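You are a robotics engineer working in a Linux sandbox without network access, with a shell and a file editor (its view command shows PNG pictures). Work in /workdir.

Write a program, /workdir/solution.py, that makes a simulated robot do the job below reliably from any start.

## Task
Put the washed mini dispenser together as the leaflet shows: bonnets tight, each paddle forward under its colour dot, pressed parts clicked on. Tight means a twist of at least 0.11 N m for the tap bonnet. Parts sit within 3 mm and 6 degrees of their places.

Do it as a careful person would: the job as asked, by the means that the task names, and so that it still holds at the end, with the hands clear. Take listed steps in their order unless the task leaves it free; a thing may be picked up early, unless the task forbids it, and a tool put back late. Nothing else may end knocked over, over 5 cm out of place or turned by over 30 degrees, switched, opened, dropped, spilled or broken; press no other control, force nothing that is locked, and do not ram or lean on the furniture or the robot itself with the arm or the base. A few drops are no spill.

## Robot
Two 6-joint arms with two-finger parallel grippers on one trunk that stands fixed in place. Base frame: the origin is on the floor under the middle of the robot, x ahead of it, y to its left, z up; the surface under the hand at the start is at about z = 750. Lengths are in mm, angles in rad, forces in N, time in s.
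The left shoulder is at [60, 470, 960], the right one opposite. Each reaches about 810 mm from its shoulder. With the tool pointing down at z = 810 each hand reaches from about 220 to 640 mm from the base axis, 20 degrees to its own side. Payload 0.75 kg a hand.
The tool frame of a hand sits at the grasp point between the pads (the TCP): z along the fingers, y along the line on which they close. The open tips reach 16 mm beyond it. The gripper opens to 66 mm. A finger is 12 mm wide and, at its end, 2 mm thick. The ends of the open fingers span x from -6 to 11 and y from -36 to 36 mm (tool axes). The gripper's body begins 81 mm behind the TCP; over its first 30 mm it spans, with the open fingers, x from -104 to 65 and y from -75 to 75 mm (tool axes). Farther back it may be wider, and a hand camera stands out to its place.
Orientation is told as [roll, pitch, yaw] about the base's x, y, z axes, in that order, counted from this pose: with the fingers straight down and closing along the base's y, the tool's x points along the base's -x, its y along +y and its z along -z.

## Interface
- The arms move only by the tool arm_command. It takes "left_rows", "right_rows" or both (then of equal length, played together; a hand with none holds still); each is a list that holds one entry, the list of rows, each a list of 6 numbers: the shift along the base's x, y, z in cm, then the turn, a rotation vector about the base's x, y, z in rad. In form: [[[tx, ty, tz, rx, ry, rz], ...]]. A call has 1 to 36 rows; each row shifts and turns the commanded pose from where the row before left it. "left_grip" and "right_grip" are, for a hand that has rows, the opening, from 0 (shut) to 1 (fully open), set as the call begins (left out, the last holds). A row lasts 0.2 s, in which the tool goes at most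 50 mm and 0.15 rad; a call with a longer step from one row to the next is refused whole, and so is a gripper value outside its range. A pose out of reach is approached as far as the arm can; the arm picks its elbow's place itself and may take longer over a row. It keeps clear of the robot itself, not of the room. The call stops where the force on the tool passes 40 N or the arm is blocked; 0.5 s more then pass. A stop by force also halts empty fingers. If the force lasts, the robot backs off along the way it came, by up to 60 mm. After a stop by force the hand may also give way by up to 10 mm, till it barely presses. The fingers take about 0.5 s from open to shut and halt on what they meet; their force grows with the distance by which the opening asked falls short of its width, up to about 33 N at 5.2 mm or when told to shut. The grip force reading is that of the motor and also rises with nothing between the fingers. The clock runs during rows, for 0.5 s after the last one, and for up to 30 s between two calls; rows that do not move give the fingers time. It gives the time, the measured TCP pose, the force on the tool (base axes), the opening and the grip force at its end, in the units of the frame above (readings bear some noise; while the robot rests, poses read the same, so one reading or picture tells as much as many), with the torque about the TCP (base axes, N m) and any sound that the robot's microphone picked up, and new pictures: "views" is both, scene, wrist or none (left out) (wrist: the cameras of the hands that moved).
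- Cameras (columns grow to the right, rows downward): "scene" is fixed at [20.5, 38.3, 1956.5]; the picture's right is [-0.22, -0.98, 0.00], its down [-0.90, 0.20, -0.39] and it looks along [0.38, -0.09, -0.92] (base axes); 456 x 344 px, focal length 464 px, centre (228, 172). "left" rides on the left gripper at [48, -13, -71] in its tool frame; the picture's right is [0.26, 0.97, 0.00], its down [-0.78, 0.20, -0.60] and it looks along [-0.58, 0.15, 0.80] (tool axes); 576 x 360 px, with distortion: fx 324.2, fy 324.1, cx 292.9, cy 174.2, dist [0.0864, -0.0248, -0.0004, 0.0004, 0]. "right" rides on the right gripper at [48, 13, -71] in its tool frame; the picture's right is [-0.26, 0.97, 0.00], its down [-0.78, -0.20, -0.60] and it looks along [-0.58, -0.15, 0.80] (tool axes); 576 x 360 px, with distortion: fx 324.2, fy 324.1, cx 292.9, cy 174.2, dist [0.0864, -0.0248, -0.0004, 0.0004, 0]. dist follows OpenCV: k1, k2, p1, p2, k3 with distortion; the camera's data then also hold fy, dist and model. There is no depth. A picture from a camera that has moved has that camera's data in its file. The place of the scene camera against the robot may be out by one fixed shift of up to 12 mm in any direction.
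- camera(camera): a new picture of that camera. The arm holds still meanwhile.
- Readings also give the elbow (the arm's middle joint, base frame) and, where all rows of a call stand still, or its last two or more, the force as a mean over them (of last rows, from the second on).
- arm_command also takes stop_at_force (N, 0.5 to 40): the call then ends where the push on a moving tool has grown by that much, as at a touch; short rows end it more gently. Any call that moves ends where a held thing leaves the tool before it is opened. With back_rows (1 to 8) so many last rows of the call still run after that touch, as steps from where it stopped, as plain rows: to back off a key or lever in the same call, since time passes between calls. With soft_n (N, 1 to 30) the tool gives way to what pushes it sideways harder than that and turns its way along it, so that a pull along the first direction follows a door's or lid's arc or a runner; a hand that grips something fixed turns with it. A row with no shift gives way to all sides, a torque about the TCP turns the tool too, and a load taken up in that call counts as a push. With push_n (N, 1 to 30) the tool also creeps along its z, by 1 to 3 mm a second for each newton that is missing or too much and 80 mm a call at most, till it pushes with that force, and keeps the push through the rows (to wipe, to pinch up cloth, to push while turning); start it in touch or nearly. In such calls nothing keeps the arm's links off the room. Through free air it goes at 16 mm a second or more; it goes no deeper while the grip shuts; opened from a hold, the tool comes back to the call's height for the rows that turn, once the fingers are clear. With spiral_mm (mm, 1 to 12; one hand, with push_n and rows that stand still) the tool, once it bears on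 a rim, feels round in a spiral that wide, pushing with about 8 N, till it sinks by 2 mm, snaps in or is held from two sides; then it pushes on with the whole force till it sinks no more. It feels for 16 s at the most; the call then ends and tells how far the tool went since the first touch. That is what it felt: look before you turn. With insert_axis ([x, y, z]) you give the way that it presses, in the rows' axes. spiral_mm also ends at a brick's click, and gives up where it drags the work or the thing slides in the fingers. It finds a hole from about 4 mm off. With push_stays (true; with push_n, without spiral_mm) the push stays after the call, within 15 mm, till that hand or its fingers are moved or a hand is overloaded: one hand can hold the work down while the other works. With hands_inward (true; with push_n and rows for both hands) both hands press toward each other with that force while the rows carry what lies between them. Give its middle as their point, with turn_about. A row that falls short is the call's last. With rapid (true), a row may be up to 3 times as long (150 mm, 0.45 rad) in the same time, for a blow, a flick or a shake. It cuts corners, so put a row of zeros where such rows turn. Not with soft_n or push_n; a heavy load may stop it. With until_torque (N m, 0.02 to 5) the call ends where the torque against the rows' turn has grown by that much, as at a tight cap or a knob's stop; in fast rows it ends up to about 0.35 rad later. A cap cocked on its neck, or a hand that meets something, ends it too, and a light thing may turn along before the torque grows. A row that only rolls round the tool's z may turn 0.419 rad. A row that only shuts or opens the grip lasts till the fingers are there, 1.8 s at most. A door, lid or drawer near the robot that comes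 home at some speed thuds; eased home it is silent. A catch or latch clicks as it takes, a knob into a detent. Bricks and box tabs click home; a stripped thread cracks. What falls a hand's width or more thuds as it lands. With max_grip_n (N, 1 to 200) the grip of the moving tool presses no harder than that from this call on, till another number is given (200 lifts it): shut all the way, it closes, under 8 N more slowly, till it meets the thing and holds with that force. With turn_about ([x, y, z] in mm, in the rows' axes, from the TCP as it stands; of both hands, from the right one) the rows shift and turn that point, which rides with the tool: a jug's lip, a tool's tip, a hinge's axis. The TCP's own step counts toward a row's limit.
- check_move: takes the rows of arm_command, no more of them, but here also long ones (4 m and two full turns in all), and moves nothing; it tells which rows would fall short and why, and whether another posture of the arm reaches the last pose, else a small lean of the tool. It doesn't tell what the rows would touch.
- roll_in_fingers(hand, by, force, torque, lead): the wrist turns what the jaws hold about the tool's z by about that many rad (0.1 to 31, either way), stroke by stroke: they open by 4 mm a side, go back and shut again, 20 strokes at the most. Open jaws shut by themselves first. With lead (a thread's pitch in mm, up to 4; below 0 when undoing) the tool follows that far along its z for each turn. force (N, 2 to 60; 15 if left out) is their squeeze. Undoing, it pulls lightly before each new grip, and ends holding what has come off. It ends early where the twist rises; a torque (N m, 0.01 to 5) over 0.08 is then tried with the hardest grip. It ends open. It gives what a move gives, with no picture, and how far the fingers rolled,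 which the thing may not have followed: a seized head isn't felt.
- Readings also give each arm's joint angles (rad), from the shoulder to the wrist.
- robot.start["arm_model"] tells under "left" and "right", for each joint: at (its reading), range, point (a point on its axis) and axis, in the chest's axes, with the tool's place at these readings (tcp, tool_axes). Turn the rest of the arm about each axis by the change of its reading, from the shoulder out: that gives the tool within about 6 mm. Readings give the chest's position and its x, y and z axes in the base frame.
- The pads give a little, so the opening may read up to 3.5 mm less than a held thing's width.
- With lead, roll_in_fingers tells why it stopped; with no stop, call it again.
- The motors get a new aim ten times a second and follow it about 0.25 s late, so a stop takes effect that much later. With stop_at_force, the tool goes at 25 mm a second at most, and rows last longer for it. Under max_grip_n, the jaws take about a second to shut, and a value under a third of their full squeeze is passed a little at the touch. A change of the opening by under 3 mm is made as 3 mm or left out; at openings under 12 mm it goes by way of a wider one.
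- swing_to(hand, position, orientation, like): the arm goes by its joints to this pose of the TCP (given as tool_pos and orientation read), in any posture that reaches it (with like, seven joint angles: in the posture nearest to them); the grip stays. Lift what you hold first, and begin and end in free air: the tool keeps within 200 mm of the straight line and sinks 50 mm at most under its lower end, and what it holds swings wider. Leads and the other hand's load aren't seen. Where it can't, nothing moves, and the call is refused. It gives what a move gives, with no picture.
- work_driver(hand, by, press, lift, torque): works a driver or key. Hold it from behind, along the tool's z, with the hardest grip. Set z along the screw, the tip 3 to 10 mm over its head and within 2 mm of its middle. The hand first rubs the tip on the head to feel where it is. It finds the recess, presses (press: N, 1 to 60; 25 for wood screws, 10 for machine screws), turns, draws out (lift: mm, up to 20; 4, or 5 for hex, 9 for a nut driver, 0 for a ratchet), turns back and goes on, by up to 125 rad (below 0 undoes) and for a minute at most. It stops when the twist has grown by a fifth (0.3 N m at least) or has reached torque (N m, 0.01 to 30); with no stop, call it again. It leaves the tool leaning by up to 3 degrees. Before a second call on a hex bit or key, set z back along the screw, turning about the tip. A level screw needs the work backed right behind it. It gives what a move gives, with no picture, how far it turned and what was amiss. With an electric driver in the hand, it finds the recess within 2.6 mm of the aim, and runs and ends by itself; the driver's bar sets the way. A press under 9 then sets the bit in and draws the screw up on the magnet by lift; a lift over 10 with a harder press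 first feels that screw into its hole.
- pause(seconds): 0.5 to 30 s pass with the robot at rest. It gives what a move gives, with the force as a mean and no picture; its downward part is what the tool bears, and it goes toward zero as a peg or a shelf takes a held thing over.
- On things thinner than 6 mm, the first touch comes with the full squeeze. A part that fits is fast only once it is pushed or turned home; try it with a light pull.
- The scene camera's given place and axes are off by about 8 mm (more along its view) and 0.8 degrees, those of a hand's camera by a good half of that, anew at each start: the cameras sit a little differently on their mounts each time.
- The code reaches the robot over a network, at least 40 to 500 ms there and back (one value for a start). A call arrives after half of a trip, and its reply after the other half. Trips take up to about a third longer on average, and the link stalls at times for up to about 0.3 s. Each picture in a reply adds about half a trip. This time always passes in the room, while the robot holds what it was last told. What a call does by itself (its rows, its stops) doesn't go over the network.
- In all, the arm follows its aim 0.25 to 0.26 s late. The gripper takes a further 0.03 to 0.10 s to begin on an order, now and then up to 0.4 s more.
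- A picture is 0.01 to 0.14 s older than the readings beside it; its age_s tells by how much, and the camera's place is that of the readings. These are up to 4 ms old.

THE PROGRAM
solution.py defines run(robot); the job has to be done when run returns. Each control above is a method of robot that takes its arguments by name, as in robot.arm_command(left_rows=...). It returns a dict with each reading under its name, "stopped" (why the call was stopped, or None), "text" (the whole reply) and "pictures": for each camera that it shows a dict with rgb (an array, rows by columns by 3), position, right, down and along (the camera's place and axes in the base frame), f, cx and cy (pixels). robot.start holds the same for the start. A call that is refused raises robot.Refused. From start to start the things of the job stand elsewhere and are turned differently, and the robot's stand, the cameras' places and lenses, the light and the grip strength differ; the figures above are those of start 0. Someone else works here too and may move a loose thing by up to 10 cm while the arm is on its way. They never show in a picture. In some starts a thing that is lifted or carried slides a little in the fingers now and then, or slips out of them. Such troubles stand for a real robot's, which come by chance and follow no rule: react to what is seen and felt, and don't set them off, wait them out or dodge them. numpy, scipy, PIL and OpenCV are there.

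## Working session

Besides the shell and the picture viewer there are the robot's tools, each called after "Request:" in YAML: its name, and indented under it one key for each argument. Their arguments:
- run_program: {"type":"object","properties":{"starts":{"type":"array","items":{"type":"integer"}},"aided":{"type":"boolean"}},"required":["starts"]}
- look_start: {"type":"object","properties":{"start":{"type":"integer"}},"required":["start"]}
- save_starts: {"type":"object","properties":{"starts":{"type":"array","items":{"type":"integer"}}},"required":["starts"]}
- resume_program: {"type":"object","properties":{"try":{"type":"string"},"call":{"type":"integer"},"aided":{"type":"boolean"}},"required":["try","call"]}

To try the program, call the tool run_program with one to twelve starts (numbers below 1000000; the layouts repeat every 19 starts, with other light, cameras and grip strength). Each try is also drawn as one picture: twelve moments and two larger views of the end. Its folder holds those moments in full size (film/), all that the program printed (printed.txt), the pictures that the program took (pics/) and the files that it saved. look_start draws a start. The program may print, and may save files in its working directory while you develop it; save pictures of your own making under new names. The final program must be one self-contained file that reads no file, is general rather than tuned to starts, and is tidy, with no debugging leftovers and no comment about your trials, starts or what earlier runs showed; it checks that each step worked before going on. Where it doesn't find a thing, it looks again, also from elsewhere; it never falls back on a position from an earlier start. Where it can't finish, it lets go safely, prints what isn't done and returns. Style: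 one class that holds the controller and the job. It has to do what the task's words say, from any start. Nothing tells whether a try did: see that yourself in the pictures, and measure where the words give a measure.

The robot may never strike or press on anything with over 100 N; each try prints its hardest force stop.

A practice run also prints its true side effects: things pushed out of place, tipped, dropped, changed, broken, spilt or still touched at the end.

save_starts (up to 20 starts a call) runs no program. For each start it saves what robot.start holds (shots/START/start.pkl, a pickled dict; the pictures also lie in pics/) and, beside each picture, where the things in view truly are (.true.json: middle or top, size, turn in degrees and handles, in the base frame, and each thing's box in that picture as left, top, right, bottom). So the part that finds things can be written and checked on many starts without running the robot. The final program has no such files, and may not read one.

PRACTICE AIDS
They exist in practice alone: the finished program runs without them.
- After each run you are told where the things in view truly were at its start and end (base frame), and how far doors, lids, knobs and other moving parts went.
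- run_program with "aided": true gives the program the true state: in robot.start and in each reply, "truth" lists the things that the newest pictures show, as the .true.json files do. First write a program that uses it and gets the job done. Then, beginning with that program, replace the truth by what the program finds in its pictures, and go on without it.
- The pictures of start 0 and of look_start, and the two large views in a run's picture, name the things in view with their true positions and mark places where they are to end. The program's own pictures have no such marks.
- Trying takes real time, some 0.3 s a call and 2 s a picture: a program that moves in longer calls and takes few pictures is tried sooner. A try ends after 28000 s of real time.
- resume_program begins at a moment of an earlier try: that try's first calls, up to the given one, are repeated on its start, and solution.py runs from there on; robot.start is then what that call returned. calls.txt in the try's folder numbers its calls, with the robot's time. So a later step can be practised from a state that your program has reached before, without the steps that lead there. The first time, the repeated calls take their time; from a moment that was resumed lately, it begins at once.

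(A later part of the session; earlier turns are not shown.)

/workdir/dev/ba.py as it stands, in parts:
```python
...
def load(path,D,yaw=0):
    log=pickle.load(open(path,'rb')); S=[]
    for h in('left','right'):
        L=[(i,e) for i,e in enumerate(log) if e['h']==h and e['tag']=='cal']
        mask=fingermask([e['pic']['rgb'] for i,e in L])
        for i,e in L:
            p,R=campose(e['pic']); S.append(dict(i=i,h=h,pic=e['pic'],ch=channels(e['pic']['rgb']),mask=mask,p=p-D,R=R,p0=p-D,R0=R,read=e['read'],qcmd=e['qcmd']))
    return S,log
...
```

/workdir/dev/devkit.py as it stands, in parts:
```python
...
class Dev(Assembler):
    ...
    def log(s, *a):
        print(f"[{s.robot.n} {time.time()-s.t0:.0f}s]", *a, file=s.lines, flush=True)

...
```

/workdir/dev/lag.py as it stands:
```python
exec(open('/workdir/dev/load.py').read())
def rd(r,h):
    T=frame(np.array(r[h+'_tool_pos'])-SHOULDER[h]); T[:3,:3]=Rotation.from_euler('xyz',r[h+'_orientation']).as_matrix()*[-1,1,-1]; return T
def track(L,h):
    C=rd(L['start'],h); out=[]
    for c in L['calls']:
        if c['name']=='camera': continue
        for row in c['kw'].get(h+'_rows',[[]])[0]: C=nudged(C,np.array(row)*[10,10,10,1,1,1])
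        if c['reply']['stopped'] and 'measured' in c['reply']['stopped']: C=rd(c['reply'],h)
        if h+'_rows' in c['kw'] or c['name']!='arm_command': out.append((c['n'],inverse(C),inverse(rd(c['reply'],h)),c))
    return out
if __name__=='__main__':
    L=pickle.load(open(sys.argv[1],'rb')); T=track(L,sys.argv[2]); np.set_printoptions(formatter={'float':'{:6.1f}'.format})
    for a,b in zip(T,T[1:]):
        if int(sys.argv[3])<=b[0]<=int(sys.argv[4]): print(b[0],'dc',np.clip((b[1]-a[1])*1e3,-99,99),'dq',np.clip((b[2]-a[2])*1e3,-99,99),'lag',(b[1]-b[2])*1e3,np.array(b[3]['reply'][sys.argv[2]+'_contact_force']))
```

```bash
cd /workdir; cat dev/x3.py; cat > dev/k6.py <<'E'
exec(open('/workdir/dev/lag.py').read().split("if __name__")[0])
np.set_printoptions(formatter={'float':'{:6.1f}'.format})
L=pickle.load(open(f'/workdir/runs/{sys.argv[1]}/log.pkl','rb'))
if len(sys.argv)>4:
    P=pickle.load(open(f'/workdir/runs/{sys.argv[4]}/log.pkl','rb')); n=L['calls'][0]['n']
    L=dict(start=P['start'],calls=[c for c in P['calls'] if c['n']<n]+L['calls'])
T=track(L,'right'); Q=lambda c: np.delete(c['reply']['right_joint angles'],2)
for a,b in zip(T,T[1:]):
    if int(sys.argv[2])<=b[0]<=int(sys.argv[3]): print(b[0],'dc',np.clip((b[1]-a[1])*1e3,-99,99),'dq',np.clip((Q(b[3])-Q(a[3]))*1e3,-99,99),'lag',(b[1]-Q(b[3]))*1e3,np.array(b[3]['reply']['right_contact_force']),'%.1f'%(b[3]['reply']['t']-a[3]['reply']['t']),len(b[3]['kw'].get('right_rows',[[]])[0]))
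print(Q(b[3]))
E
python3 dev/k6.py 010_start0 12 120 009_start0
```

```text
RESUME='009_start0/cp_11'
def experiment(j):
    R = j.right; D = j.where(j.dispenser)
    goal = frame(carried(D, (-140, -48, 240))) @ tool_axes(0.3, 0.25)
    j.travel(R, j.joints_for(R, goal))
    Z = [[0]*6]
    for ax, st in ((4, .002), (3, .002), (0, 0.5), (1, .5), (2, .5)):
        e = np.eye(6)[ax]
        j.send(R, [-e*st*20] + Z); j.send(R, [e*st*20*1.] + Z*2)
        for k in range(12): j.send(R, [e*st] + Z)
    for k in range(4): j.send(R, Z*5)
    c = R.joints.copy()
    for jn, st in ((4, .002), (3, .002), (0, .001)):
        for s in [10]+[1]*10+[-1]*10:
            c2 = c + np.eye(6)[jn]*st*s; j.send(R, [step_to(forward(c)[0], forward(c2)[0])] + Z); c = c2
12 dc [   7.6  -99.0   99.0  -99.0  -99.0   99.0] dq [  12.0  -99.0   99.0  -99.0  -99.0   99.0] lag [   0.0  -24.8   -6.0   -2.3    6.3    2.3] [   7.2    9.4    1.4] 3.3 13
13 dc [  15.0  -15.2   26.6  -37.7  -34.0   26.2] dq [  11.0  -14.0   24.0  -32.0  -31.0   20.0] lag [   4.0  -26.0   -3.5   -8.0    3.3    8.5] [   8.2    8.2    2.4] 1.0 2
14 dc [ -15.0   15.2  -26.6   37.7   34.0  -26.2] dq [  -9.0    0.0   -7.0   30.0   28.0  -17.0] lag [  -2.0  -10.8  -23.0   -0.3    9.3   -0.7] [  -0.9    0.0   -2.5] 1.1 3
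15 dc [  -0.7    0.8   -1.3    1.8    1.7   -1.2] dq [   0.0    0.0   -2.0    0.0    0.0    0.0] lag [  -2.7  -10.0  -22.4    1.5   11.0   -1.9] [  -0.1    0.6   -2.2] 1.0 2
16 dc [  -0.7    0.8   -1.3    1.8    1.7   -1.2] dq [   0.0    0.0    0.0    0.0   -2.0    0.0] lag [  -3.5   -9.2  -23.7    3.4   14.7   -3.2] [   1.6    0.6   -2.1] 1.0 2
17 dc [  -0.7    0.8   -1.3    1.8    1.7   -1.2] dq [   0.0    0.0    0.0    0.0    0.0    0.0] lag [  -4.2   -8.5  -25.0    5.2   16.5   -4.4] [   0.8    1.3   -2.4] 0.9 2
18 dc [  -0.7    0.8   -1.3    1.8    1.7   -1.2] dq [   0.0    0.0   -2.0    5.0    9.0   -3.0] lag [  -5.0   -7.7  -24.4    2.0    9.2   -2.6] [  -3.4   -3.1   -4.3] 1.0 2
19 dc [  -0.7    0.8   -1.3    1.8    1.7   -1.2] dq [   0.0    0.0   -1.0    0.0    2.0    0.0] lag [  -5.7   -6.9  -24.7    3.9    8.9   -3.9] [  -2.9   -3.1   -4.5] 0.9 2
20 dc [  -0.7    0.8   -1.3    1.8    1.7   -1.2] dq [   0.0   -2.0   -2.0    0.0    0.0    0.0] lag [  -6.4   -4.1  -24.0    5.7   10.7   -5.1] [  -2.5   -2.6   -3.6] 1.0 2
21 dc [  -0.7    0.8   -1.3    1.8    1.7   -1.2] dq [   0.0    0.0    0.0    0.0    0.0    0.0] lag [  -7.2   -3.3  -25.4    7.5   12.4   -6.3] [  -2.5   -2.2   -3.2] 1.0 2
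22 dc [  -0.7    0.8   -1.3    1.8    1.7   -1.2] dq [  -2.0    0.0   -5.0    5.0    6.0   -4.0] lag [  -5.9   -2.5  -21.7    4.3    8.1   -3.5] [  -3.9   -3.8   -4.0] 1.0 2
23 dc [  -0.7    0.8   -1.3    1.8    1.7   -1.2] dq [  -2.0    0.0   -2.0    2.0    0.0   -2.0] lag [  -4.7   -1.7  -21.1    4.1    9.9   -2.7] [  -2.8   -2.4   -4.0] 1.0 2
24 dc [  -0.7    0.8   -1.3    1.8    1.7   -1.2] dq [  -1.0    0.0    0.0    3.0    0.0   -3.0] lag [  -4.4   -0.9  -22.4    2.9   11.6   -0.9] [  -2.1   -2.2   -2.6] 1.0 2
25 dc [  -0.7    0.8   -1.3    1.8    1.7   -1.2] dq [   0.0    0.0   -2.0    0.0    0.0    0.0] lag [  -5.1   -0.1  -21.7    4.7   13.3   -2.1] [  -1.4   -2.8   -2.0] 0.9 2
26 dc [  -0.7    0.8   -1.3    1.8    1.7   -1.2] dq [   0.0    0.0    0.0    0.0    0.0    0.0] lag [  -5.9    0.7  -23.1    6.5   15.1   -3.3] [  -1.8   -1.0   -2.8] 1.0 2
27 dc [  12.4   19.7  -28.9  -27.6   41.3   12.5] dq [   3.0    4.0  -22.0  -17.0   42.0    3.0] lag [   3.5   16.3  -30.0   -4.1   14.4    6.2] [  -6.8   -8.9   -4.3] 0.9 2
28 dc [ -12.4  -19.7   28.9   27.6  -41.3  -12.5] dq [  -7.0    0.0    7.0   24.0  -31.0   -7.0] lag [  -1.9   -3.3   -8.1   -0.5    4.1    0.7] [   3.9    5.4    3.6] 1.2 3
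29 dc [  -0.6   -1.0    1.4    1.4   -2.1   -0.7] dq [   0.0    0.0    0.0    0.0    0.0    0.0] lag [  -2.5   -4.3   -6.6    0.9    2.0    0.1] [   3.7    6.4    2.8] 1.0 2
30 dc [  -0.6   -1.0    1.4    1.4   -2.1   -0.7] dq [   0.0    0.0    1.0    0.0    0.0    0.0] lag [  -3.1   -5.3   -6.2    2.3   -0.0   -0.6] [   3.1    4.0    2.4] 0.9 2
31 dc [  -0.6   -1.0    1.4    1.4   -2.1   -0.7] dq [   0.0    0.0    0.0    0.0    0.0    0.0] lag [  -3.8   -6.2   -4.7    3.7   -2.1   -1.3] [   3.2    4.8    1.8] 1.0 2
32 dc [  -0.6   -1.0    1.4    1.4   -2.1   -0.7] dq [  -2.0    0.0    2.0    4.0   -4.0    0.0] lag [  -2.4   -7.2   -5.3    1.2   -0.2   -2.0] [   3.9    6.3    3.4] 0.9 2
33 dc [  -0.6   -1.0    1.4    1.4   -2.1   -0.7] dq [   0.0    0.0    0.0    0.0   -1.0    0.0] lag [  -3.0   -8.2   -3.9    2.6   -1.2   -2.7] [   4.0    5.0    2.1] 1.0 2
34 dc [  -0.6   -1.0    1.4    1.4   -2.1   -0.7] dq [   0.0    0.0    0.0    0.0    0.0    0.0] lag [  -3.7   -9.1   -2.4    4.0   -3.3   -3.4] [   3.3    5.0    2.1] 1.0 2
35 dc [  -0.6   -1.0    1.4    1.4   -2.1   -0.7] dq [  -1.0    0.0    4.0    5.0   -6.0   -3.0] lag [  -3.3  -10.1   -5.0    0.5    0.7   -1.1] [   5.5    6.2    2.9] 0.9 2
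36 dc [  -0.6   -1.0    1.4    1.4   -2.1   -0.7] dq [   0.0    0.0    0.0    0.0    0.0    0.0] lag [  -3.9  -11.0   -3.5    1.9   -1.4   -1.8] [   4.1    5.2    2.1] 1.0 2
37 dc [  -0.6   -1.0    1.4    1.4   -2.1   -0.7] dq [   0.0    0.0    1.0    0.0    0.0    0.0] lag [  -4.5  -12.0   -3.1    3.3   -3.5   -2.5] [   3.5    4.6    2.3] 0.9 2
38 dc [  -0.6   -1.0    1.4    1.4   -2.1   -0.7] dq [  -4.0    0.0    7.0    5.0  -12.0   -4.0] lag [  -1.2  -12.9   -8.7   -0.2    6.5    0.7] [   6.5    6.6    2.2] 1.0 2
39 dc [  -0.6   -1.0    1.4    1.4   -2.1   -0.7] dq [   0.0   -2.0    2.0    0.0   -1.0    0.0] lag [  -1.8  -11.9   -9.2    1.2    5.4    0.0] [   5.0    5.5    2.2] 1.0 2
40 dc [  -0.6   -1.0    1.4    1.5   -2.1   -0.7] dq [   0.0    0.0    0.0    0.0    0.0    0.0] lag [  -2.5  -12.8   -7.8    2.7    3.4   -0.7] [   3.6    3.9    0.4] 0.9 2
41 dc [  19.2  -21.2   28.4   -4.4   -5.9   20.8] dq [  16.0  -12.0   28.0   -5.0   -6.0   20.0] lag [   0.8  -22.0   -7.4    3.2    3.5    0.1] [   7.6    8.4    1.3] 1.0 2
42 dc [ -19.2   21.2  -28.4    4.4    5.9  -20.8] dq [ -12.0    0.0  -11.0    0.0    2.0  -14.0] lag [  -6.5   -0.8  -24.8    7.7    7.4   -6.7] [  -4.0   -3.6   -2.8] 1.1 3
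43 dc [  -0.9    1.1   -1.5    0.2    0.3   -1.0] dq [   0.0    0.0   -1.0    2.0    0.0    0.0] lag [  -7.4    0.2  -25.2    5.9    7.7   -7.8] [  -2.5   -3.6   -3.2] 1.0 2
44 dc [  -0.9    1.1   -1.5    0.2    0.3   -1.0] dq [  -4.0    0.0   -4.0    5.0    0.0   -6.0] lag [  -4.3    1.3  -22.7    1.1    8.0   -2.8] [  -4.0   -3.7   -2.6] 1.0 2
45 dc [  -0.9    1.1   -1.5    0.2    0.3   -1.0] dq [   0.0    0.0   -2.0    0.0    0.0    0.0] lag [  -5.3    2.4  -22.2    1.3    8.3   -3.8] [  -4.1   -3.2   -3.3] 0.9 2
46 dc [  -0.9    1.1   -1.5    0.2    0.3   -1.0] dq [  -2.0    0.0    0.0    0.0    0.0   -1.0] lag [  -4.2    3.5  -23.6    1.6    8.6   -3.8] [  -4.0   -4.5   -2.4] 1.0 2
47 dc [  -0.9    1.1   -1.5    0.2    0.3   -1.0] dq [   0.0    0.0   -3.0    0.0    0.0    0.0] lag [  -5.2    4.6  -22.1    1.8    8.9   -4.8] [  -5.6   -5.2   -3.8] 1.0 2
48 dc [  -0.9    1.1   -1.5    0.2    0.3   -1.0] dq [  -1.0    0.0   -2.0    0.0    0.0   -2.0] lag [  -5.1    5.6  -21.6    2.0    9.3   -3.9] [  -6.8   -6.0   -3.5] 0.9 2
49 dc [  -0.9    1.1   -1.5    0.2    0.3   -1.0] dq [  -2.0    2.0   -1.0    0.0    2.0   -2.0] lag [  -4.0    4.7  -22.0    2.2    7.6   -2.9] [  -6.0   -6.0   -4.1] 1.0 2
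50 dc [  -0.9    1.1   -1.5    0.2    0.3   -1.0] dq [   0.0    0.0    0.0    2.0    0.0    0.0] lag [  -5.0    5.8  -23.5    0.4    7.9   -3.9] [  -5.6   -5.8   -4.2] 0.9 2
51 dc [  -0.9    1.1   -1.5    0.2    0.3   -1.0] dq [  -2.0    0.0   -2.0    0.0    0.0   -2.0] lag [  -3.9    6.9  -23.0    0.6    8.3   -2.9] [  -5.0   -5.7   -3.3] 1.0 2
52 dc [  -0.9    1.1   -1.5    0.2    0.3   -1.0] dq [   0.0    0.0    0.0    0.0    0.0    0.0] lag [  -4.8    8.0  -24.5    0.9    8.6   -3.9] [  -5.2   -5.0   -3.1] 1.0 2
53 dc [  -0.9    1.1   -1.5    0.2    0.3   -1.0] dq [  -2.0    0.0   -2.0    0.0    0.0   -1.0] lag [  -3.8    9.1  -24.0    1.1    8.9   -3.9] [  -4.6   -5.1   -2.0] 0.9 2
54 dc [  -0.9    1.1   -1.5    0.2    0.3   -1.0] dq [   0.0    0.0    0.0    0.0    0.0   -2.0] lag [  -4.7   10.2  -25.4    1.3    9.3   -2.9] [  -5.1   -4.5   -1.8] 1.0 2
55 dc [ -16.6  -24.5   33.2    3.5   -9.7  -17.0] dq [ -17.0    0.0   17.0    3.0   -4.0  -16.0] lag [  -4.3  -14.3   -9.3    1.8    3.6   -3.9] [   5.7    7.1    2.1] 0.9 2
56 dc [  16.6   24.5  -33.2   -3.5    9.7   17.0] dq [  12.0    0.0  -10.0    0.0    0.0   11.0] lag [   0.3   10.2  -32.4   -1.7   13.3    2.1] [  -5.4   -6.4   -3.3] 1.2 3
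57 dc [   0.8    1.2   -1.7   -0.2    0.5    0.8] dq [   0.0    0.0   -7.0    0.0    4.0    1.0] lag [   1.1   11.4  -27.1   -1.9    9.8    1.9] [  -5.8   -7.1   -4.1] 1.0 2
58 dc [   0.8    1.2   -1.7   -0.2    0.5    0.8] dq [   0.0    0.0    0.0    0.0    0.0    0.0] lag [   2.0   12.6  -28.8   -2.1   10.3    2.7] [  -4.8   -7.4   -3.1] 0.9 2
59 dc [   0.8    1.2   -1.7   -0.2    0.5    0.8] dq [   0.0    0.0   -5.0    0.0    2.0    0.0] lag [   2.8   13.9  -25.5   -2.2    8.8    3.6] [  -6.4   -6.9   -3.0] 1.0 2
60 dc [   0.8    1.2   -1.7   -0.2    0.5    0.8] dq [   2.0    3.0   -4.0    0.0    0.0    0.0] lag [   1.6   12.1  -23.2   -2.4    9.3    4.4] [  -6.0   -7.5   -2.5] 0.9 2
61 dc [   0.8    1.2   -1.7   -0.2    0.5    0.8] dq [   2.0    0.0    0.0    0.0    0.0    4.0] lag [   0.4   13.4  -24.9   -2.6    9.8    1.2] [  -6.2   -6.8   -3.1] 1.0 2
62 dc [   0.8    1.2   -1.7   -0.2    0.5    0.8] dq [   0.0    0.0   -1.0   -1.0    0.0    0.0] lag [   1.2   14.6  -25.7   -1.7   10.3    2.0] [  -6.2   -7.4   -2.8] 1.0 2
63 dc [   0.8    1.2   -1.7   -0.2    0.5    0.8] dq [   1.0    4.0   -4.0    0.0    0.0    0.0] lag [   1.0   11.9  -23.4   -1.9   10.8    2.8] [  -6.1   -8.5   -3.4] 0.9 2
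64 dc [   0.8    1.3   -1.7   -0.2    0.5    0.8] dq [   0.0    0.0    0.0    0.0    1.0    2.0] lag [   1.8   13.1  -25.1   -2.1   10.4    1.7] [  -5.6   -7.3   -2.9] 1.0 2
65 dc [   0.8    1.3   -1.7   -0.2    0.5    0.8] dq [   4.0    1.0   -2.0    0.0    0.0    1.0] lag [  -1.4   13.4  -24.8   -2.2   10.9    1.5] [  -6.4   -7.8   -3.2] 0.9 2
66 dc [   0.8    1.3   -1.7   -0.2    0.5    0.8] dq [   0.0    0.0   -1.0    0.0    0.0    2.0] lag [  -0.6   14.6  -25.5   -2.4   11.4    0.3] [  -6.2   -6.9   -2.6] 1.0 2
67 dc [   0.8    1.3   -1.7   -0.2    0.5    0.8] dq [   0.0    2.0    0.0    0.0    0.0    0.0] lag [   0.2   13.9  -27.3   -2.6   11.9    1.1] [  -5.4   -7.8   -2.9] 1.0 2
68 dc [   0.8    1.3   -1.7   -0.2    0.5    0.8] dq [   0.0    0.0   -2.0    0.0    2.0    0.0] lag [   1.0   15.1  -27.0   -2.7   10.5    1.9] [  -5.4   -6.9   -2.8] 0.9 2
69 dc [   0.0    5.4   26.3   -0.9  -31.6    2.4] dq [   0.0    5.0   12.0   -2.0  -28.0    4.0] lag [   1.0   15.5  -12.6   -1.6    6.8    0.2] [   1.6    1.1    4.3] 1.0 2
70 dc [   0.0   -5.4  -26.3    0.9   31.6   -2.4] dq [   0.0    0.0  -10.0    0.0   26.0    0.0] lag [   1.0   10.1  -29.0   -0.7   12.5   -2.1] [  -5.4   -6.2   -3.6] 1.1 3
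71 dc [   0.0   -0.2   -1.4    0.0    1.6   -0.1] dq [   2.0    2.0   -4.0    0.0    2.0    0.0] lag [  -1.0    7.9  -26.3   -0.7   12.1   -2.2] [  -5.8   -7.0   -4.1] 1.0 2
72 dc [   0.0   -0.2   -1.4    0.0    1.6   -0.1] dq [   0.0    0.0   -3.0    0.0    2.0    0.0] lag [  -1.0    7.7  -24.7   -0.6   11.6   -2.3] [  -5.7   -6.8   -4.5] 1.0 2
73 dc [   0.0   -0.2   -1.4    0.0    1.6   -0.1] dq [   0.0    0.0   -2.0    0.0    2.0    0.0] lag [  -1.0    7.4  -24.1   -0.6   11.2   -2.5] [  -5.5   -6.9   -3.9] 0.9 2
74 dc [   0.0   -0.2   -1.4    0.0    1.6   -0.1] dq [   0.0    0.0    0.0    0.0    3.0    0.0] lag [  -1.0    7.2  -25.4   -0.6    9.8   -2.6] [  -5.1   -6.2   -3.5] 1.0 2
75 dc [   0.0   -0.2   -1.4    0.0    1.6   -0.1] dq [   0.0    0.0   -2.0    0.0    0.0    0.0] lag [  -1.0    7.0  -24.8   -0.5   11.4   -2.7] [  -6.1   -7.1   -4.8] 1.0 2
76 dc [   0.0   -0.2   -1.4    0.0    1.6   -0.1] dq [   0.0    0.0   -5.0    0.0    5.0    0.0] lag [  -1.0    6.7  -21.1   -0.5    8.0   -2.8] [  -4.8   -6.5   -2.7] 0.9 2
77 dc [   0.0   -0.2   -1.4    0.0    1.6   -0.1] dq [   0.0    0.0    0.0    0.0    0.0    0.0] lag [  -1.0    6.5  -22.5   -0.4    9.6   -2.9] [  -4.9   -6.0   -3.5] 1.0 2
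78 dc [   0.0   -0.2   -1.4    0.0    1.6   -0.1] dq [   0.0    0.0   -2.0    0.0    2.0    0.0] lag [  -1.0    6.3  -21.9   -0.4    9.2   -3.0] [  -4.4   -4.9   -2.7] 0.9 2
79 dc [   0.0   -0.2   -1.4    0.0    1.6   -0.1] dq [   0.0    0.0    0.0    0.0    0.0    0.0] lag [  -1.0    6.1  -23.3   -0.4   10.8   -3.1] [  -3.9   -4.6   -3.3] 1.0 2
80 dc [   0.0   -0.2   -1.4    0.0    1.6   -0.1] dq [   0.0    0.0   -2.0    0.0    3.0    0.0] lag [  -1.0    5.8  -22.6   -0.3    9.4   -3.3] [  -4.8   -6.5   -4.2] 0.9 2
81 dc [   0.0   -0.2   -1.4    0.0    1.6   -0.1] dq [   0.0    0.0    0.0    0.0    0.0    0.0] lag [  -1.0    5.6  -24.0   -0.3   11.0   -3.4] [  -4.6   -4.5   -4.0] 1.0 2
82 dc [   0.0   -0.2   -1.4    0.0    1.6   -0.1] dq [   0.0    0.0   -7.0    0.0    6.0    0.0] lag [  -1.0    5.4  -18.4   -0.2    6.6   -3.5] [  -5.4   -6.7   -3.7] 1.0 2
83 dc [   0.0    0.0    0.0    0.0    0.0    0.0] dq [   0.0    2.0   -1.0    0.0    1.0    0.0] lag [  -1.0    3.4  -17.4   -0.2    5.6   -3.5] [  -2.9   -2.8   -1.9] 1.5 5
84 dc [   0.0    0.0    0.0    0.0    0.0    0.0] dq [   0.0    0.0    0.0    0.0    0.0    0.0] lag [  -1.0    3.4  -17.4   -0.2    5.6   -3.5] [  -1.9   -2.7   -1.3] 1.6 5
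85 dc [   0.0    0.0    0.0    0.0    0.0    0.0] dq [   0.0    0.0   -2.0    0.0    0.0    0.0] lag [  -1.0    3.4  -15.4   -0.2    5.6   -3.5] [  -1.1   -2.4   -1.3] 1.5 5
86 dc [   0.0    0.0    0.0    0.0    0.0    0.0] dq [   0.0    0.0    0.0    0.0    0.0    0.0] lag [  -1.0    3.4  -15.4   -0.2    5.6   -3.5] [  -1.4   -2.4   -0.5] 1.6 5
87 dc [   0.0   -0.0   -0.0   -0.0   20.1    0.0] dq [   0.0    0.0    0.0    0.0   16.0    0.0] lag [  -1.0    3.4  -15.5   -0.3    9.6   -3.5] [  -2.2   -2.4   -2.0] 0.9 2
88 dc [   0.0   -0.0   -0.0   -0.0    2.0    0.0] dq [   0.0    0.0    0.0    0.0    0.0    0.0] lag [  -1.0    3.4  -15.5   -0.3   11.6   -3.5] [   0.5    1.2    1.4] 1.0 2
89 dc [   0.0   -0.0   -0.0   -0.0    2.0    0.0] dq [   0.0    0.0    0.0    0.0    0.0    0.0] lag [  -1.0    3.4  -15.5   -0.3   13.6   -3.5] [   0.7    2.3    1.8] 1.0 2
90 dc [   0.0   -0.0   -0.0   -0.0    2.0    0.0] dq [   0.0    0.0    0.0    0.0    5.0    0.0] lag [  -1.0    3.4  -15.5   -0.3   10.7   -3.5] [  -0.7   -2.1   -1.4] 0.9 2
91 dc [   0.0   -0.0   -0.0   -0.0    2.0    0.0] dq [   0.0    0.0    0.0    0.0    0.0    0.0] lag [  -1.0    3.4  -15.5   -0.3   12.7   -3.5] [   1.4    0.6    0.7] 1.0 2
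92 dc [   0.0   -0.0   -0.0   -0.0    2.0    0.0] dq [   1.0    0.0    2.0    0.0    0.0    0.0] lag [  -2.0    3.4  -17.5   -0.3   14.7   -3.5] [   3.5    2.2    2.0] 1.0 2
93 dc [   0.0   -0.0   -0.0   -0.0    2.0    0.0] dq [   0.0    0.0    0.0   -2.0    2.0    0.0] lag [  -2.0    3.4  -17.5    1.7   14.7   -3.5] [   1.4    0.7    0.6] 0.9 2
94 dc [   0.0   -0.0   -0.0   -0.0    2.0    0.0] dq [   0.0    0.0    0.0    0.0    0.0    0.0] lag [  -2.0    3.4  -17.5    1.7   16.7   -3.5] [   1.2    0.8    0.0] 1.0 2
95 dc [   0.0   -0.0   -0.0   -0.0    2.0    0.0] dq [   0.0    0.0    0.0    0.0    2.0    0.0] lag [  -2.0    3.4  -17.5    1.7   16.7   -3.5] [   0.7    0.0    1.0] 1.0 2
96 dc [   0.0   -0.0   -0.0   -0.0    2.0    0.0] dq [   0.0    0.0    0.0    0.0    5.0    0.0] lag [  -2.0    3.4  -17.5    1.7   13.7   -3.5] [   0.6    0.4   -0.5] 0.9 2
97 dc [   0.0   -0.0   -0.0   -0.0    2.0    0.0] dq [   0.0    0.0    0.0    0.0    0.0    0.0] lag [  -2.0    3.4  -17.5    1.7   15.7   -3.5] [   2.3    1.7    1.9] 1.0 2
98 dc [  -0.0    0.0    0.0    0.0   -2.0   -0.0] dq [   0.0    0.0    1.0   -2.0    0.0    0.0] lag [  -2.0    3.4  -18.5    3.7   13.7   -3.5] [   1.3    1.1    0.7] 0.9 2
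99 dc [  -0.0    0.0    0.0    0.0   -2.0   -0.0] dq [   0.0    0.0    0.0    0.0    0.0    1.0] lag [  -2.0    3.4  -18.5    3.7   11.7   -4.5] [  -0.7   -0.4   -0.5] 1.0 2
100 dc [  -0.0    0.0    0.0    0.0   -2.0   -0.0] dq [   0.0    0.0    0.0    0.0    0.0    0.0] lag [  -2.0    3.4  -18.5    3.7    9.7   -4.5] [  -0.4   -0.8    0.4] 0.9 2
101 dc [  -0.0    0.0    0.0    0.0   -2.0   -0.0] dq [   0.0    0.0   -1.0    0.0    0.0    0.0] lag [  -2.0    3.4  -17.5    3.7    7.7   -4.5] [  -0.4   -1.1   -0.3] 1.0 2
102 dc [  -0.0    0.0    0.0    0.0   -2.0   -0.0] dq [   0.0    0.0    0.0    0.0    0.0    0.0] lag [  -2.0    3.4  -17.5    3.7    5.7   -4.5] [  -3.0   -4.4   -3.2] 1.0 2
103 dc [  -0.0    0.0    0.0    0.0   -2.0   -0.0] dq [   0.0    0.0    0.0    6.0   -3.0    0.0] lag [  -2.0    3.4  -17.5   -2.3    6.7   -4.5] [   1.4    2.0    1.5] 0.9 2
104 dc [  -0.0    0.0    0.0    0.0   -2.0   -0.0] dq [   0.0    0.0    0.0    0.0    0.0    0.0] lag [  -2.0    3.4  -17.5   -2.3    4.7   -4.5] [  -3.1   -2.8   -1.2] 1.0 2
105 dc [  -0.0    0.0    0.0    0.0   -2.0   -0.0] dq [   0.0    0.0    0.0    0.0    0.0    0.0] lag [  -2.0    3.4  -17.5   -2.3    2.6   -4.5] [  -3.6   -2.0   -1.7] 0.9 2
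106 dc [  -0.0    0.0    0.0    0.0   -2.0   -0.0] dq [   0.0    0.0   -2.0    0.0    0.0    0.0] lag [  -2.0    3.4  -15.5   -2.3    0.6   -4.5] [  -2.8   -3.5   -0.5] 1.0 2
107 dc [  -0.0    0.0    0.0    0.0   -2.0   -0.0] dq [   0.0    0.0    2.0    0.0  -13.0   -7.0] lag [  -2.0    3.4  -17.5   -2.3   11.6    2.5] [   2.8    3.0    3.1] 1.0 2
108 dc [   0.0    0.0   -0.0   19.9    0.0    0.3] dq [   0.0    0.0    0.0   17.0    2.0    2.0] lag [  -2.0    3.4  -17.5    0.6    9.7    0.8] [   0.0   -1.5    0.3] 0.9 2
109 dc [   0.0    0.0   -0.0    2.0    0.0    0.0] dq [   0.0    0.0    0.0    0.0    0.0    0.0] lag [  -2.0    3.4  -17.5    2.6    9.7    0.8] [   0.6    0.2   -0.1] 1.0 2
110 dc [   0.0    0.0   -0.0    2.0    0.0    0.0] dq [   0.0    0.0    0.0    0.0    0.0    0.0] lag [  -2.0    3.4  -17.5    4.6    9.7    0.8] [   0.2   -0.5   -0.3] 0.9 2
111 dc [   0.0    0.0   -0.0    2.0    0.0    0.0] dq [   0.0    0.0   -2.0    7.0    4.0    0.0] lag [  -2.0    3.4  -15.5   -0.4    5.7    0.8] [  -3.4   -3.8   -1.4] 1.0 2
112 dc [   0.0    0.0   -0.0    2.0    0.0    0.0] dq [   0.0    0.0    0.0    0.0    0.0    0.0] lag [  -2.0    3.4  -15.5    1.6    5.7    0.9] [  -2.0   -3.5   -2.0] 1.0 2
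113 dc [   0.0    0.0   -0.0    2.0    0.0    0.0] dq [   0.0    2.0    0.0    0.0    0.0    0.0] lag [  -2.0    1.4  -15.5    3.6    5.7    0.9] [  -2.5   -4.5   -1.6] 0.9 2
114 dc [   0.0    0.0   -0.0    2.0    0.0    0.0] dq [   0.0    0.0    0.0    0.0    0.0    0.0] lag [  -2.0    1.4  -15.5    5.6    5.7    0.9] [   0.6    1.0    0.3] 1.0 2
115 dc [   0.0    0.0   -0.0    2.0    0.0    0.0] dq [   0.0    0.0    0.0    9.0    3.0   -2.0] lag [  -2.0    1.4  -15.5   -1.4    2.7    2.9] [  -2.4   -2.4   -1.1] 1.0 2
116 dc [   0.0    0.0   -0.0    2.0    0.0    0.0] dq [   0.0    0.0   -2.0    0.0    0.0    0.0] lag [  -2.0    1.4  -13.5    0.6    2.7    3.0] [  -3.0   -2.5   -1.7] 0.9 2
117 dc [   0.0    0.0   -0.0    2.0    0.0    0.0] dq [   0.0    0.0    0.0    0.0    0.0    0.0] lag [  -2.0    1.4  -13.5    2.6    2.7    3.0] [  -2.5   -1.5   -0.7] 1.0 2
118 dc [   0.0    0.0   -0.0    2.0    0.0    0.0] dq [   0.0    0.0    0.0    0.0    0.0    0.0] lag [  -1.9    1.4  -13.5    4.6    2.7    3.0] [  -2.8   -2.7   -0.9] 0.9 2
119 dc [  -0.0   -0.0    0.0   -2.0   -0.0   -0.0] dq [   0.0    0.0    0.0    0.0    0.0    0.0] lag [  -2.0    1.4  -13.5    2.6    2.7    3.0] [  -1.5   -3.2   -1.6] 1.0 2
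120 dc [  -0.0   -0.0    0.0   -2.0   -0.0   -0.0] dq [   0.0    0.0    0.0    0.0    0.0    0.0] lag [  -2.0    1.4  -13.5    0.6    2.7    3.0] [  -2.0   -2.0   -1.4] 1.0 2
[   0.9    0.2    1.5   -0.0    1.2    0.6]
```

```bash
cd /workdir; wc -l src/*.py dev/*.py; cat src/a_geo.py
```

```text
   161 src/a_geo.py
   143 src/b_mod.py
   146 src/c_vis.py
   157 src/d_est.py
   186 src/e_mov.py
   131 src/f_fnd.py
    64 src/g_hnd.py
   105 dev/ba.py
    27 dev/c1.py
    17 dev/crop.py
    81 dev/devkit.py
     9 dev/ed.py
    54 dev/edge.py
    69 dev/fing.py
    26 dev/geo.py
     8 dev/k1.py
     9 dev/k2.py
     7 dev/k3.py
    16 dev/k4.py
     7 dev/k5.py
    10 dev/k6.py
    15 dev/lag.py
    96 dev/lib0.py
    31 dev/load.py
    20 dev/m1.py
    63 dev/m2.py
    16 dev/m3.py
    11 dev/m4.py
   114 dev/m5.py
    10 dev/s1.py
    13 dev/s2.py
    16 dev/sfit.py
    20 dev/sheet.py
    12 dev/t1.py
    17 dev/t10.py
    15 dev/t11.py
    15 dev/t2.py
    29 dev/t3.py
    12 dev/t4.py
    15 dev/t5.py
    41 dev/t6.py
    27 dev/t7.py
    18 dev/t8.py
    16 dev/t9.py
    45 dev/x1.py
    39 dev/x2.py
    15 dev/x3.py
    35 dev/x4.py
  2209 total
"""Puts the washed mini dispenser together as its leaflet shows.

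Lengths are in mm, angles in rad, forces in N. A pose is a 4 x 4 matrix; a step between two poses is a shift
and a rotation vector. The hand cameras match the outlines of simple models of all things. One Kalman filter
holds where the things are, how they sit in the fingers, and how far the arms and cameras are from their readings.
"""
from itertools import product
from types import SimpleNamespace as Record

import cv2
import numpy as np
from numpy.linalg import inv, norm
from scipy.spatial import cKDTree
from scipy.spatial.transform import Rotation

DEG = np.pi / 180
UP = np.array([0.0, 0.0, 1.0])
TABLE = 750.0
TRAY_FLOOR = 754.0


# ---------------------------------------------------------------- poses and kinematics

SHOULDER = {"left": np.array([60.0, 470.0, 960.0]), "right": np.array([60.0, -470.0, 960.0])}
UPPER_ARM, ELBOW_SET, FOREARM, HAND = np.hypot(60, 300), np.arctan2(60, 300), 300.0, 200.0
JOINT_LOW = np.array([-2.9, -1.7, 0.42, -2.9, 0.3, -2.95])
JOINT_HIGH = np.array([2.9, 1.17, 2.9, 2.9, 2.15, 2.95])
PLAY = np.array([3, 18, 9, 3, 5, 3]) * 1e-3  # how far each joint trails its command
STIFFNESS = np.array([145, 235, 300, 80, 150, 60]) * 1e3  # N mm for each rad


def frame(position=(0, 0, 0), turn=(0, 0, 0)):
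    pose = np.eye(4)
    pose[:3, :3], pose[:3, 3] = cv2.Rodrigues(np.array(turn, float))[0], position
    return pose


def spun(angle):
    return frame(turn=(0, 0, angle))


def raised(pose, height):
    return frame((0, 0, height)) @ pose


def nudged(pose, step):
    """The pose shifted, and turned about its own origin."""
    result = frame(pose[:3, 3] + step[:3], step[3:])
    result[:3, :3] = result[:3, :3] @ pose[:3, :3]
    return result


def step_to(start, end):
    return np.r_[end[:3, 3] - start[:3, 3], Rotation.from_matrix(end[:3, :3] @ start[:3, :3].T).as_rotvec()]


def carried(pose, points):
    return np.asarray(points, float) @ pose[..., :3, :3].swapaxes(-1, -2) + (
        pose[:3, 3] if pose.ndim == 2 else pose[:, None, :3, 3])


def unit(vectors):
    return vectors / (norm(vectors, axis=-1, keepdims=True) + 1e-12)


def heading(vector):
    return np.arctan2(vector[1], vector[0])


def slopes(function, at, step=1e-5):
    """Jacobian by differences."""
    value = function(at)
    return np.stack([(function(at + change) - value) / step for change in np.eye(len(at)) * step], -1)


def forward(joints):
    """Tool poses and elbows, from the shoulder, for one row of joint angles or many."""
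    q = np.atleast_2d(joints)
    elbow = Rotation.from_euler("ZY", np.c_[q[:, 0], q[:, 1] + ELBOW_SET]).apply(UPPER_ARM * UP)
    forearm = Rotation.from_euler("ZY", np.c_[q[:, 0], q[:, 1] + q[:, 2]])
    tool = np.tile(np.eye(4), (len(q), 1, 1))
    tool[:, :3, :3] = (forearm * Rotation.from_euler("ZYZ", q[:, 3:])).as_matrix()
    tool[:, :3, 3] = elbow + forearm.apply(FOREARM * UP) + HAND * tool[:, :3, 2]
    return (tool, elbow) if np.ndim(joints) == 2 else (tool[0], elbow[0])


def inverse(tools):
    """Joint angles, elbow up, for one tool pose or many; a stretched arm where they are out of reach."""
    tool = np.reshape(tools, (-1, 4, 4))
    x, y, z = (tool[:, :3, 3] - HAND * tool[:, :3, 2]).T
    bend = np.arccos(np.clip((x * x + y * y + z * z - UPPER_ARM ** 2 - FOREARM ** 2) / (2 * UPPER_ARM * FOREARM), -1, 1))
    lean = np.arctan2(np.hypot(x, y), z) - np.arctan2(FOREARM * np.sin(bend), UPPER_ARM + FOREARM * np.cos(bend))
    forearm = Rotation.from_euler("ZY", np.c_[np.arctan2(y, x), lean + bend]).as_matrix()
    w = forearm.swapaxes(1, 2) @ tool[:, :3, :3]
    q = np.c_[np.arctan2(y, x), lean - ELBOW_SET, bend + ELBOW_SET, np.arctan2(w[:, 1, 2], w[:, 0, 2]),
              np.arccos(np.clip(w[:, 2, 2], -1, 1)), np.arctan2(w[:, 2, 1], -w[:, 2, 0])]
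    return q if np.ndim(tools) == 3 else q[0]


def tool_axes(azimuth, lean):
    """Fingers down, but leaning so that they point a little toward the azimuth; the camera trails behind."""
    return spun(azimuth) @ frame(turn=(0, np.pi - lean, 0))


# ---------------------------------------------------------------- models

def ring(radius, z, long=0.0, wide=0.0, sides=32):
    """A level circle, or a rectangle with round corners whose straight parts span +-long and +-wide."""
    angle = (np.arange(sides) + 0.5) * 2 * np.pi / sides
    c, s = np.cos(angle), np.sin(angle)
    radius = max(radius, 0.02) * (1 + (np.pi / sides) ** 2 / 3)
    return np.c_[radius * c + long * np.sign(c), radius * s + wide * np.sign(s), np.full(sides, float(z))]


def loft(rings, pose=np.eye(4), marks=None, contour=True):
    """The skin over a run of rings: from the bottom outward, up the outside, and in again at the top.

    marks numbers the rings that show as edges (by default, those where the skin bends sharply); contour tells
    whether the solid's outline shows, too.
    """
    here = carried(pose, rings)
    along = np.roll(here, -1, 1)
    normal = unit(np.cross(along[1:] - here[:-1], here[1:] - along[:-1]))
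    faces = np.concatenate([np.stack([here[:-1], along[:-1], along[1:]], 2),
                            np.stack([here[:-1], along[1:], here[1:]], 2)]).reshape(-1, 3, 3)
    rounds = np.stack([here[1:-1], along[1:-1], normal[1:], normal[:-1]], 2)
    seams = np.stack([here[:-1], here[1:], np.roll(normal, 1, 1), normal], 2)
    edges = np.concatenate([rounds, seams]).reshape(-1, 4, 3)
    sharp = (edges[:, 2] * edges[:, 3]).sum(1) < 0.8
    if marks is not None:
        sharp = np.isin(np.arange(len(edges)) // here.shape[1] + 1, marks)
    keep = (sharp | contour) & (norm(edges[:, 1] - edges[:, 0], axis=1) > 0.05)
    area = norm(np.cross(faces[:, 1] - faces[:, 0], faces[:, 2] - faces[:, 0]), axis=1)
    return Record(faces=faces[area > 0.1], edges=edges[keep], sharp=sharp[keep])


def lathe(profile, at=(0, 0, 0), turn=(0, 0, 0), sides=32, **shown):
    """A solid of revolution, or a rounded box, from the arguments of its rings."""
    return loft([ring(*row, sides=sides) for row in profile], frame(at, turn), **shown)


def block(low, high, **shown):
    (x, y, z), middle = np.subtract(high, low) / 2, np.add(high, low) / 2
    return lathe([(0, -z), (0, -z, x, y), (0, z, x, y), (0, z)], middle, sides=4, **shown)


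def surface(faces, spacing):
    """Points all over these triangles, about this far apart."""
    area = norm(np.cross(faces[:, 1] - faces[:, 0], faces[:, 2] - faces[:, 0]), axis=1) / 2
    random, count = np.random.default_rng(0), int(8 * area.sum() / spacing ** 2)
    points = np.einsum("ni,nij->nj", random.dirichlet([1, 1, 1], count),
                       faces[random.choice(len(faces), count, p=area / area.sum())])
    points = np.vstack([faces.reshape(-1, 3), points])
    return points[np.unique(np.round(points / spacing), axis=0, return_index=True)[1]]


def model(*solids, spacing=3.0):
    shape = Record(**{key: np.concatenate([vars(solid)[key] for solid in solids]) for key in vars(solids[0])})
    shape.points = surface(shape.faces, spacing)
    shape.low, shape.high = shape.points.min(0), shape.points.max(0)
    return shape
```

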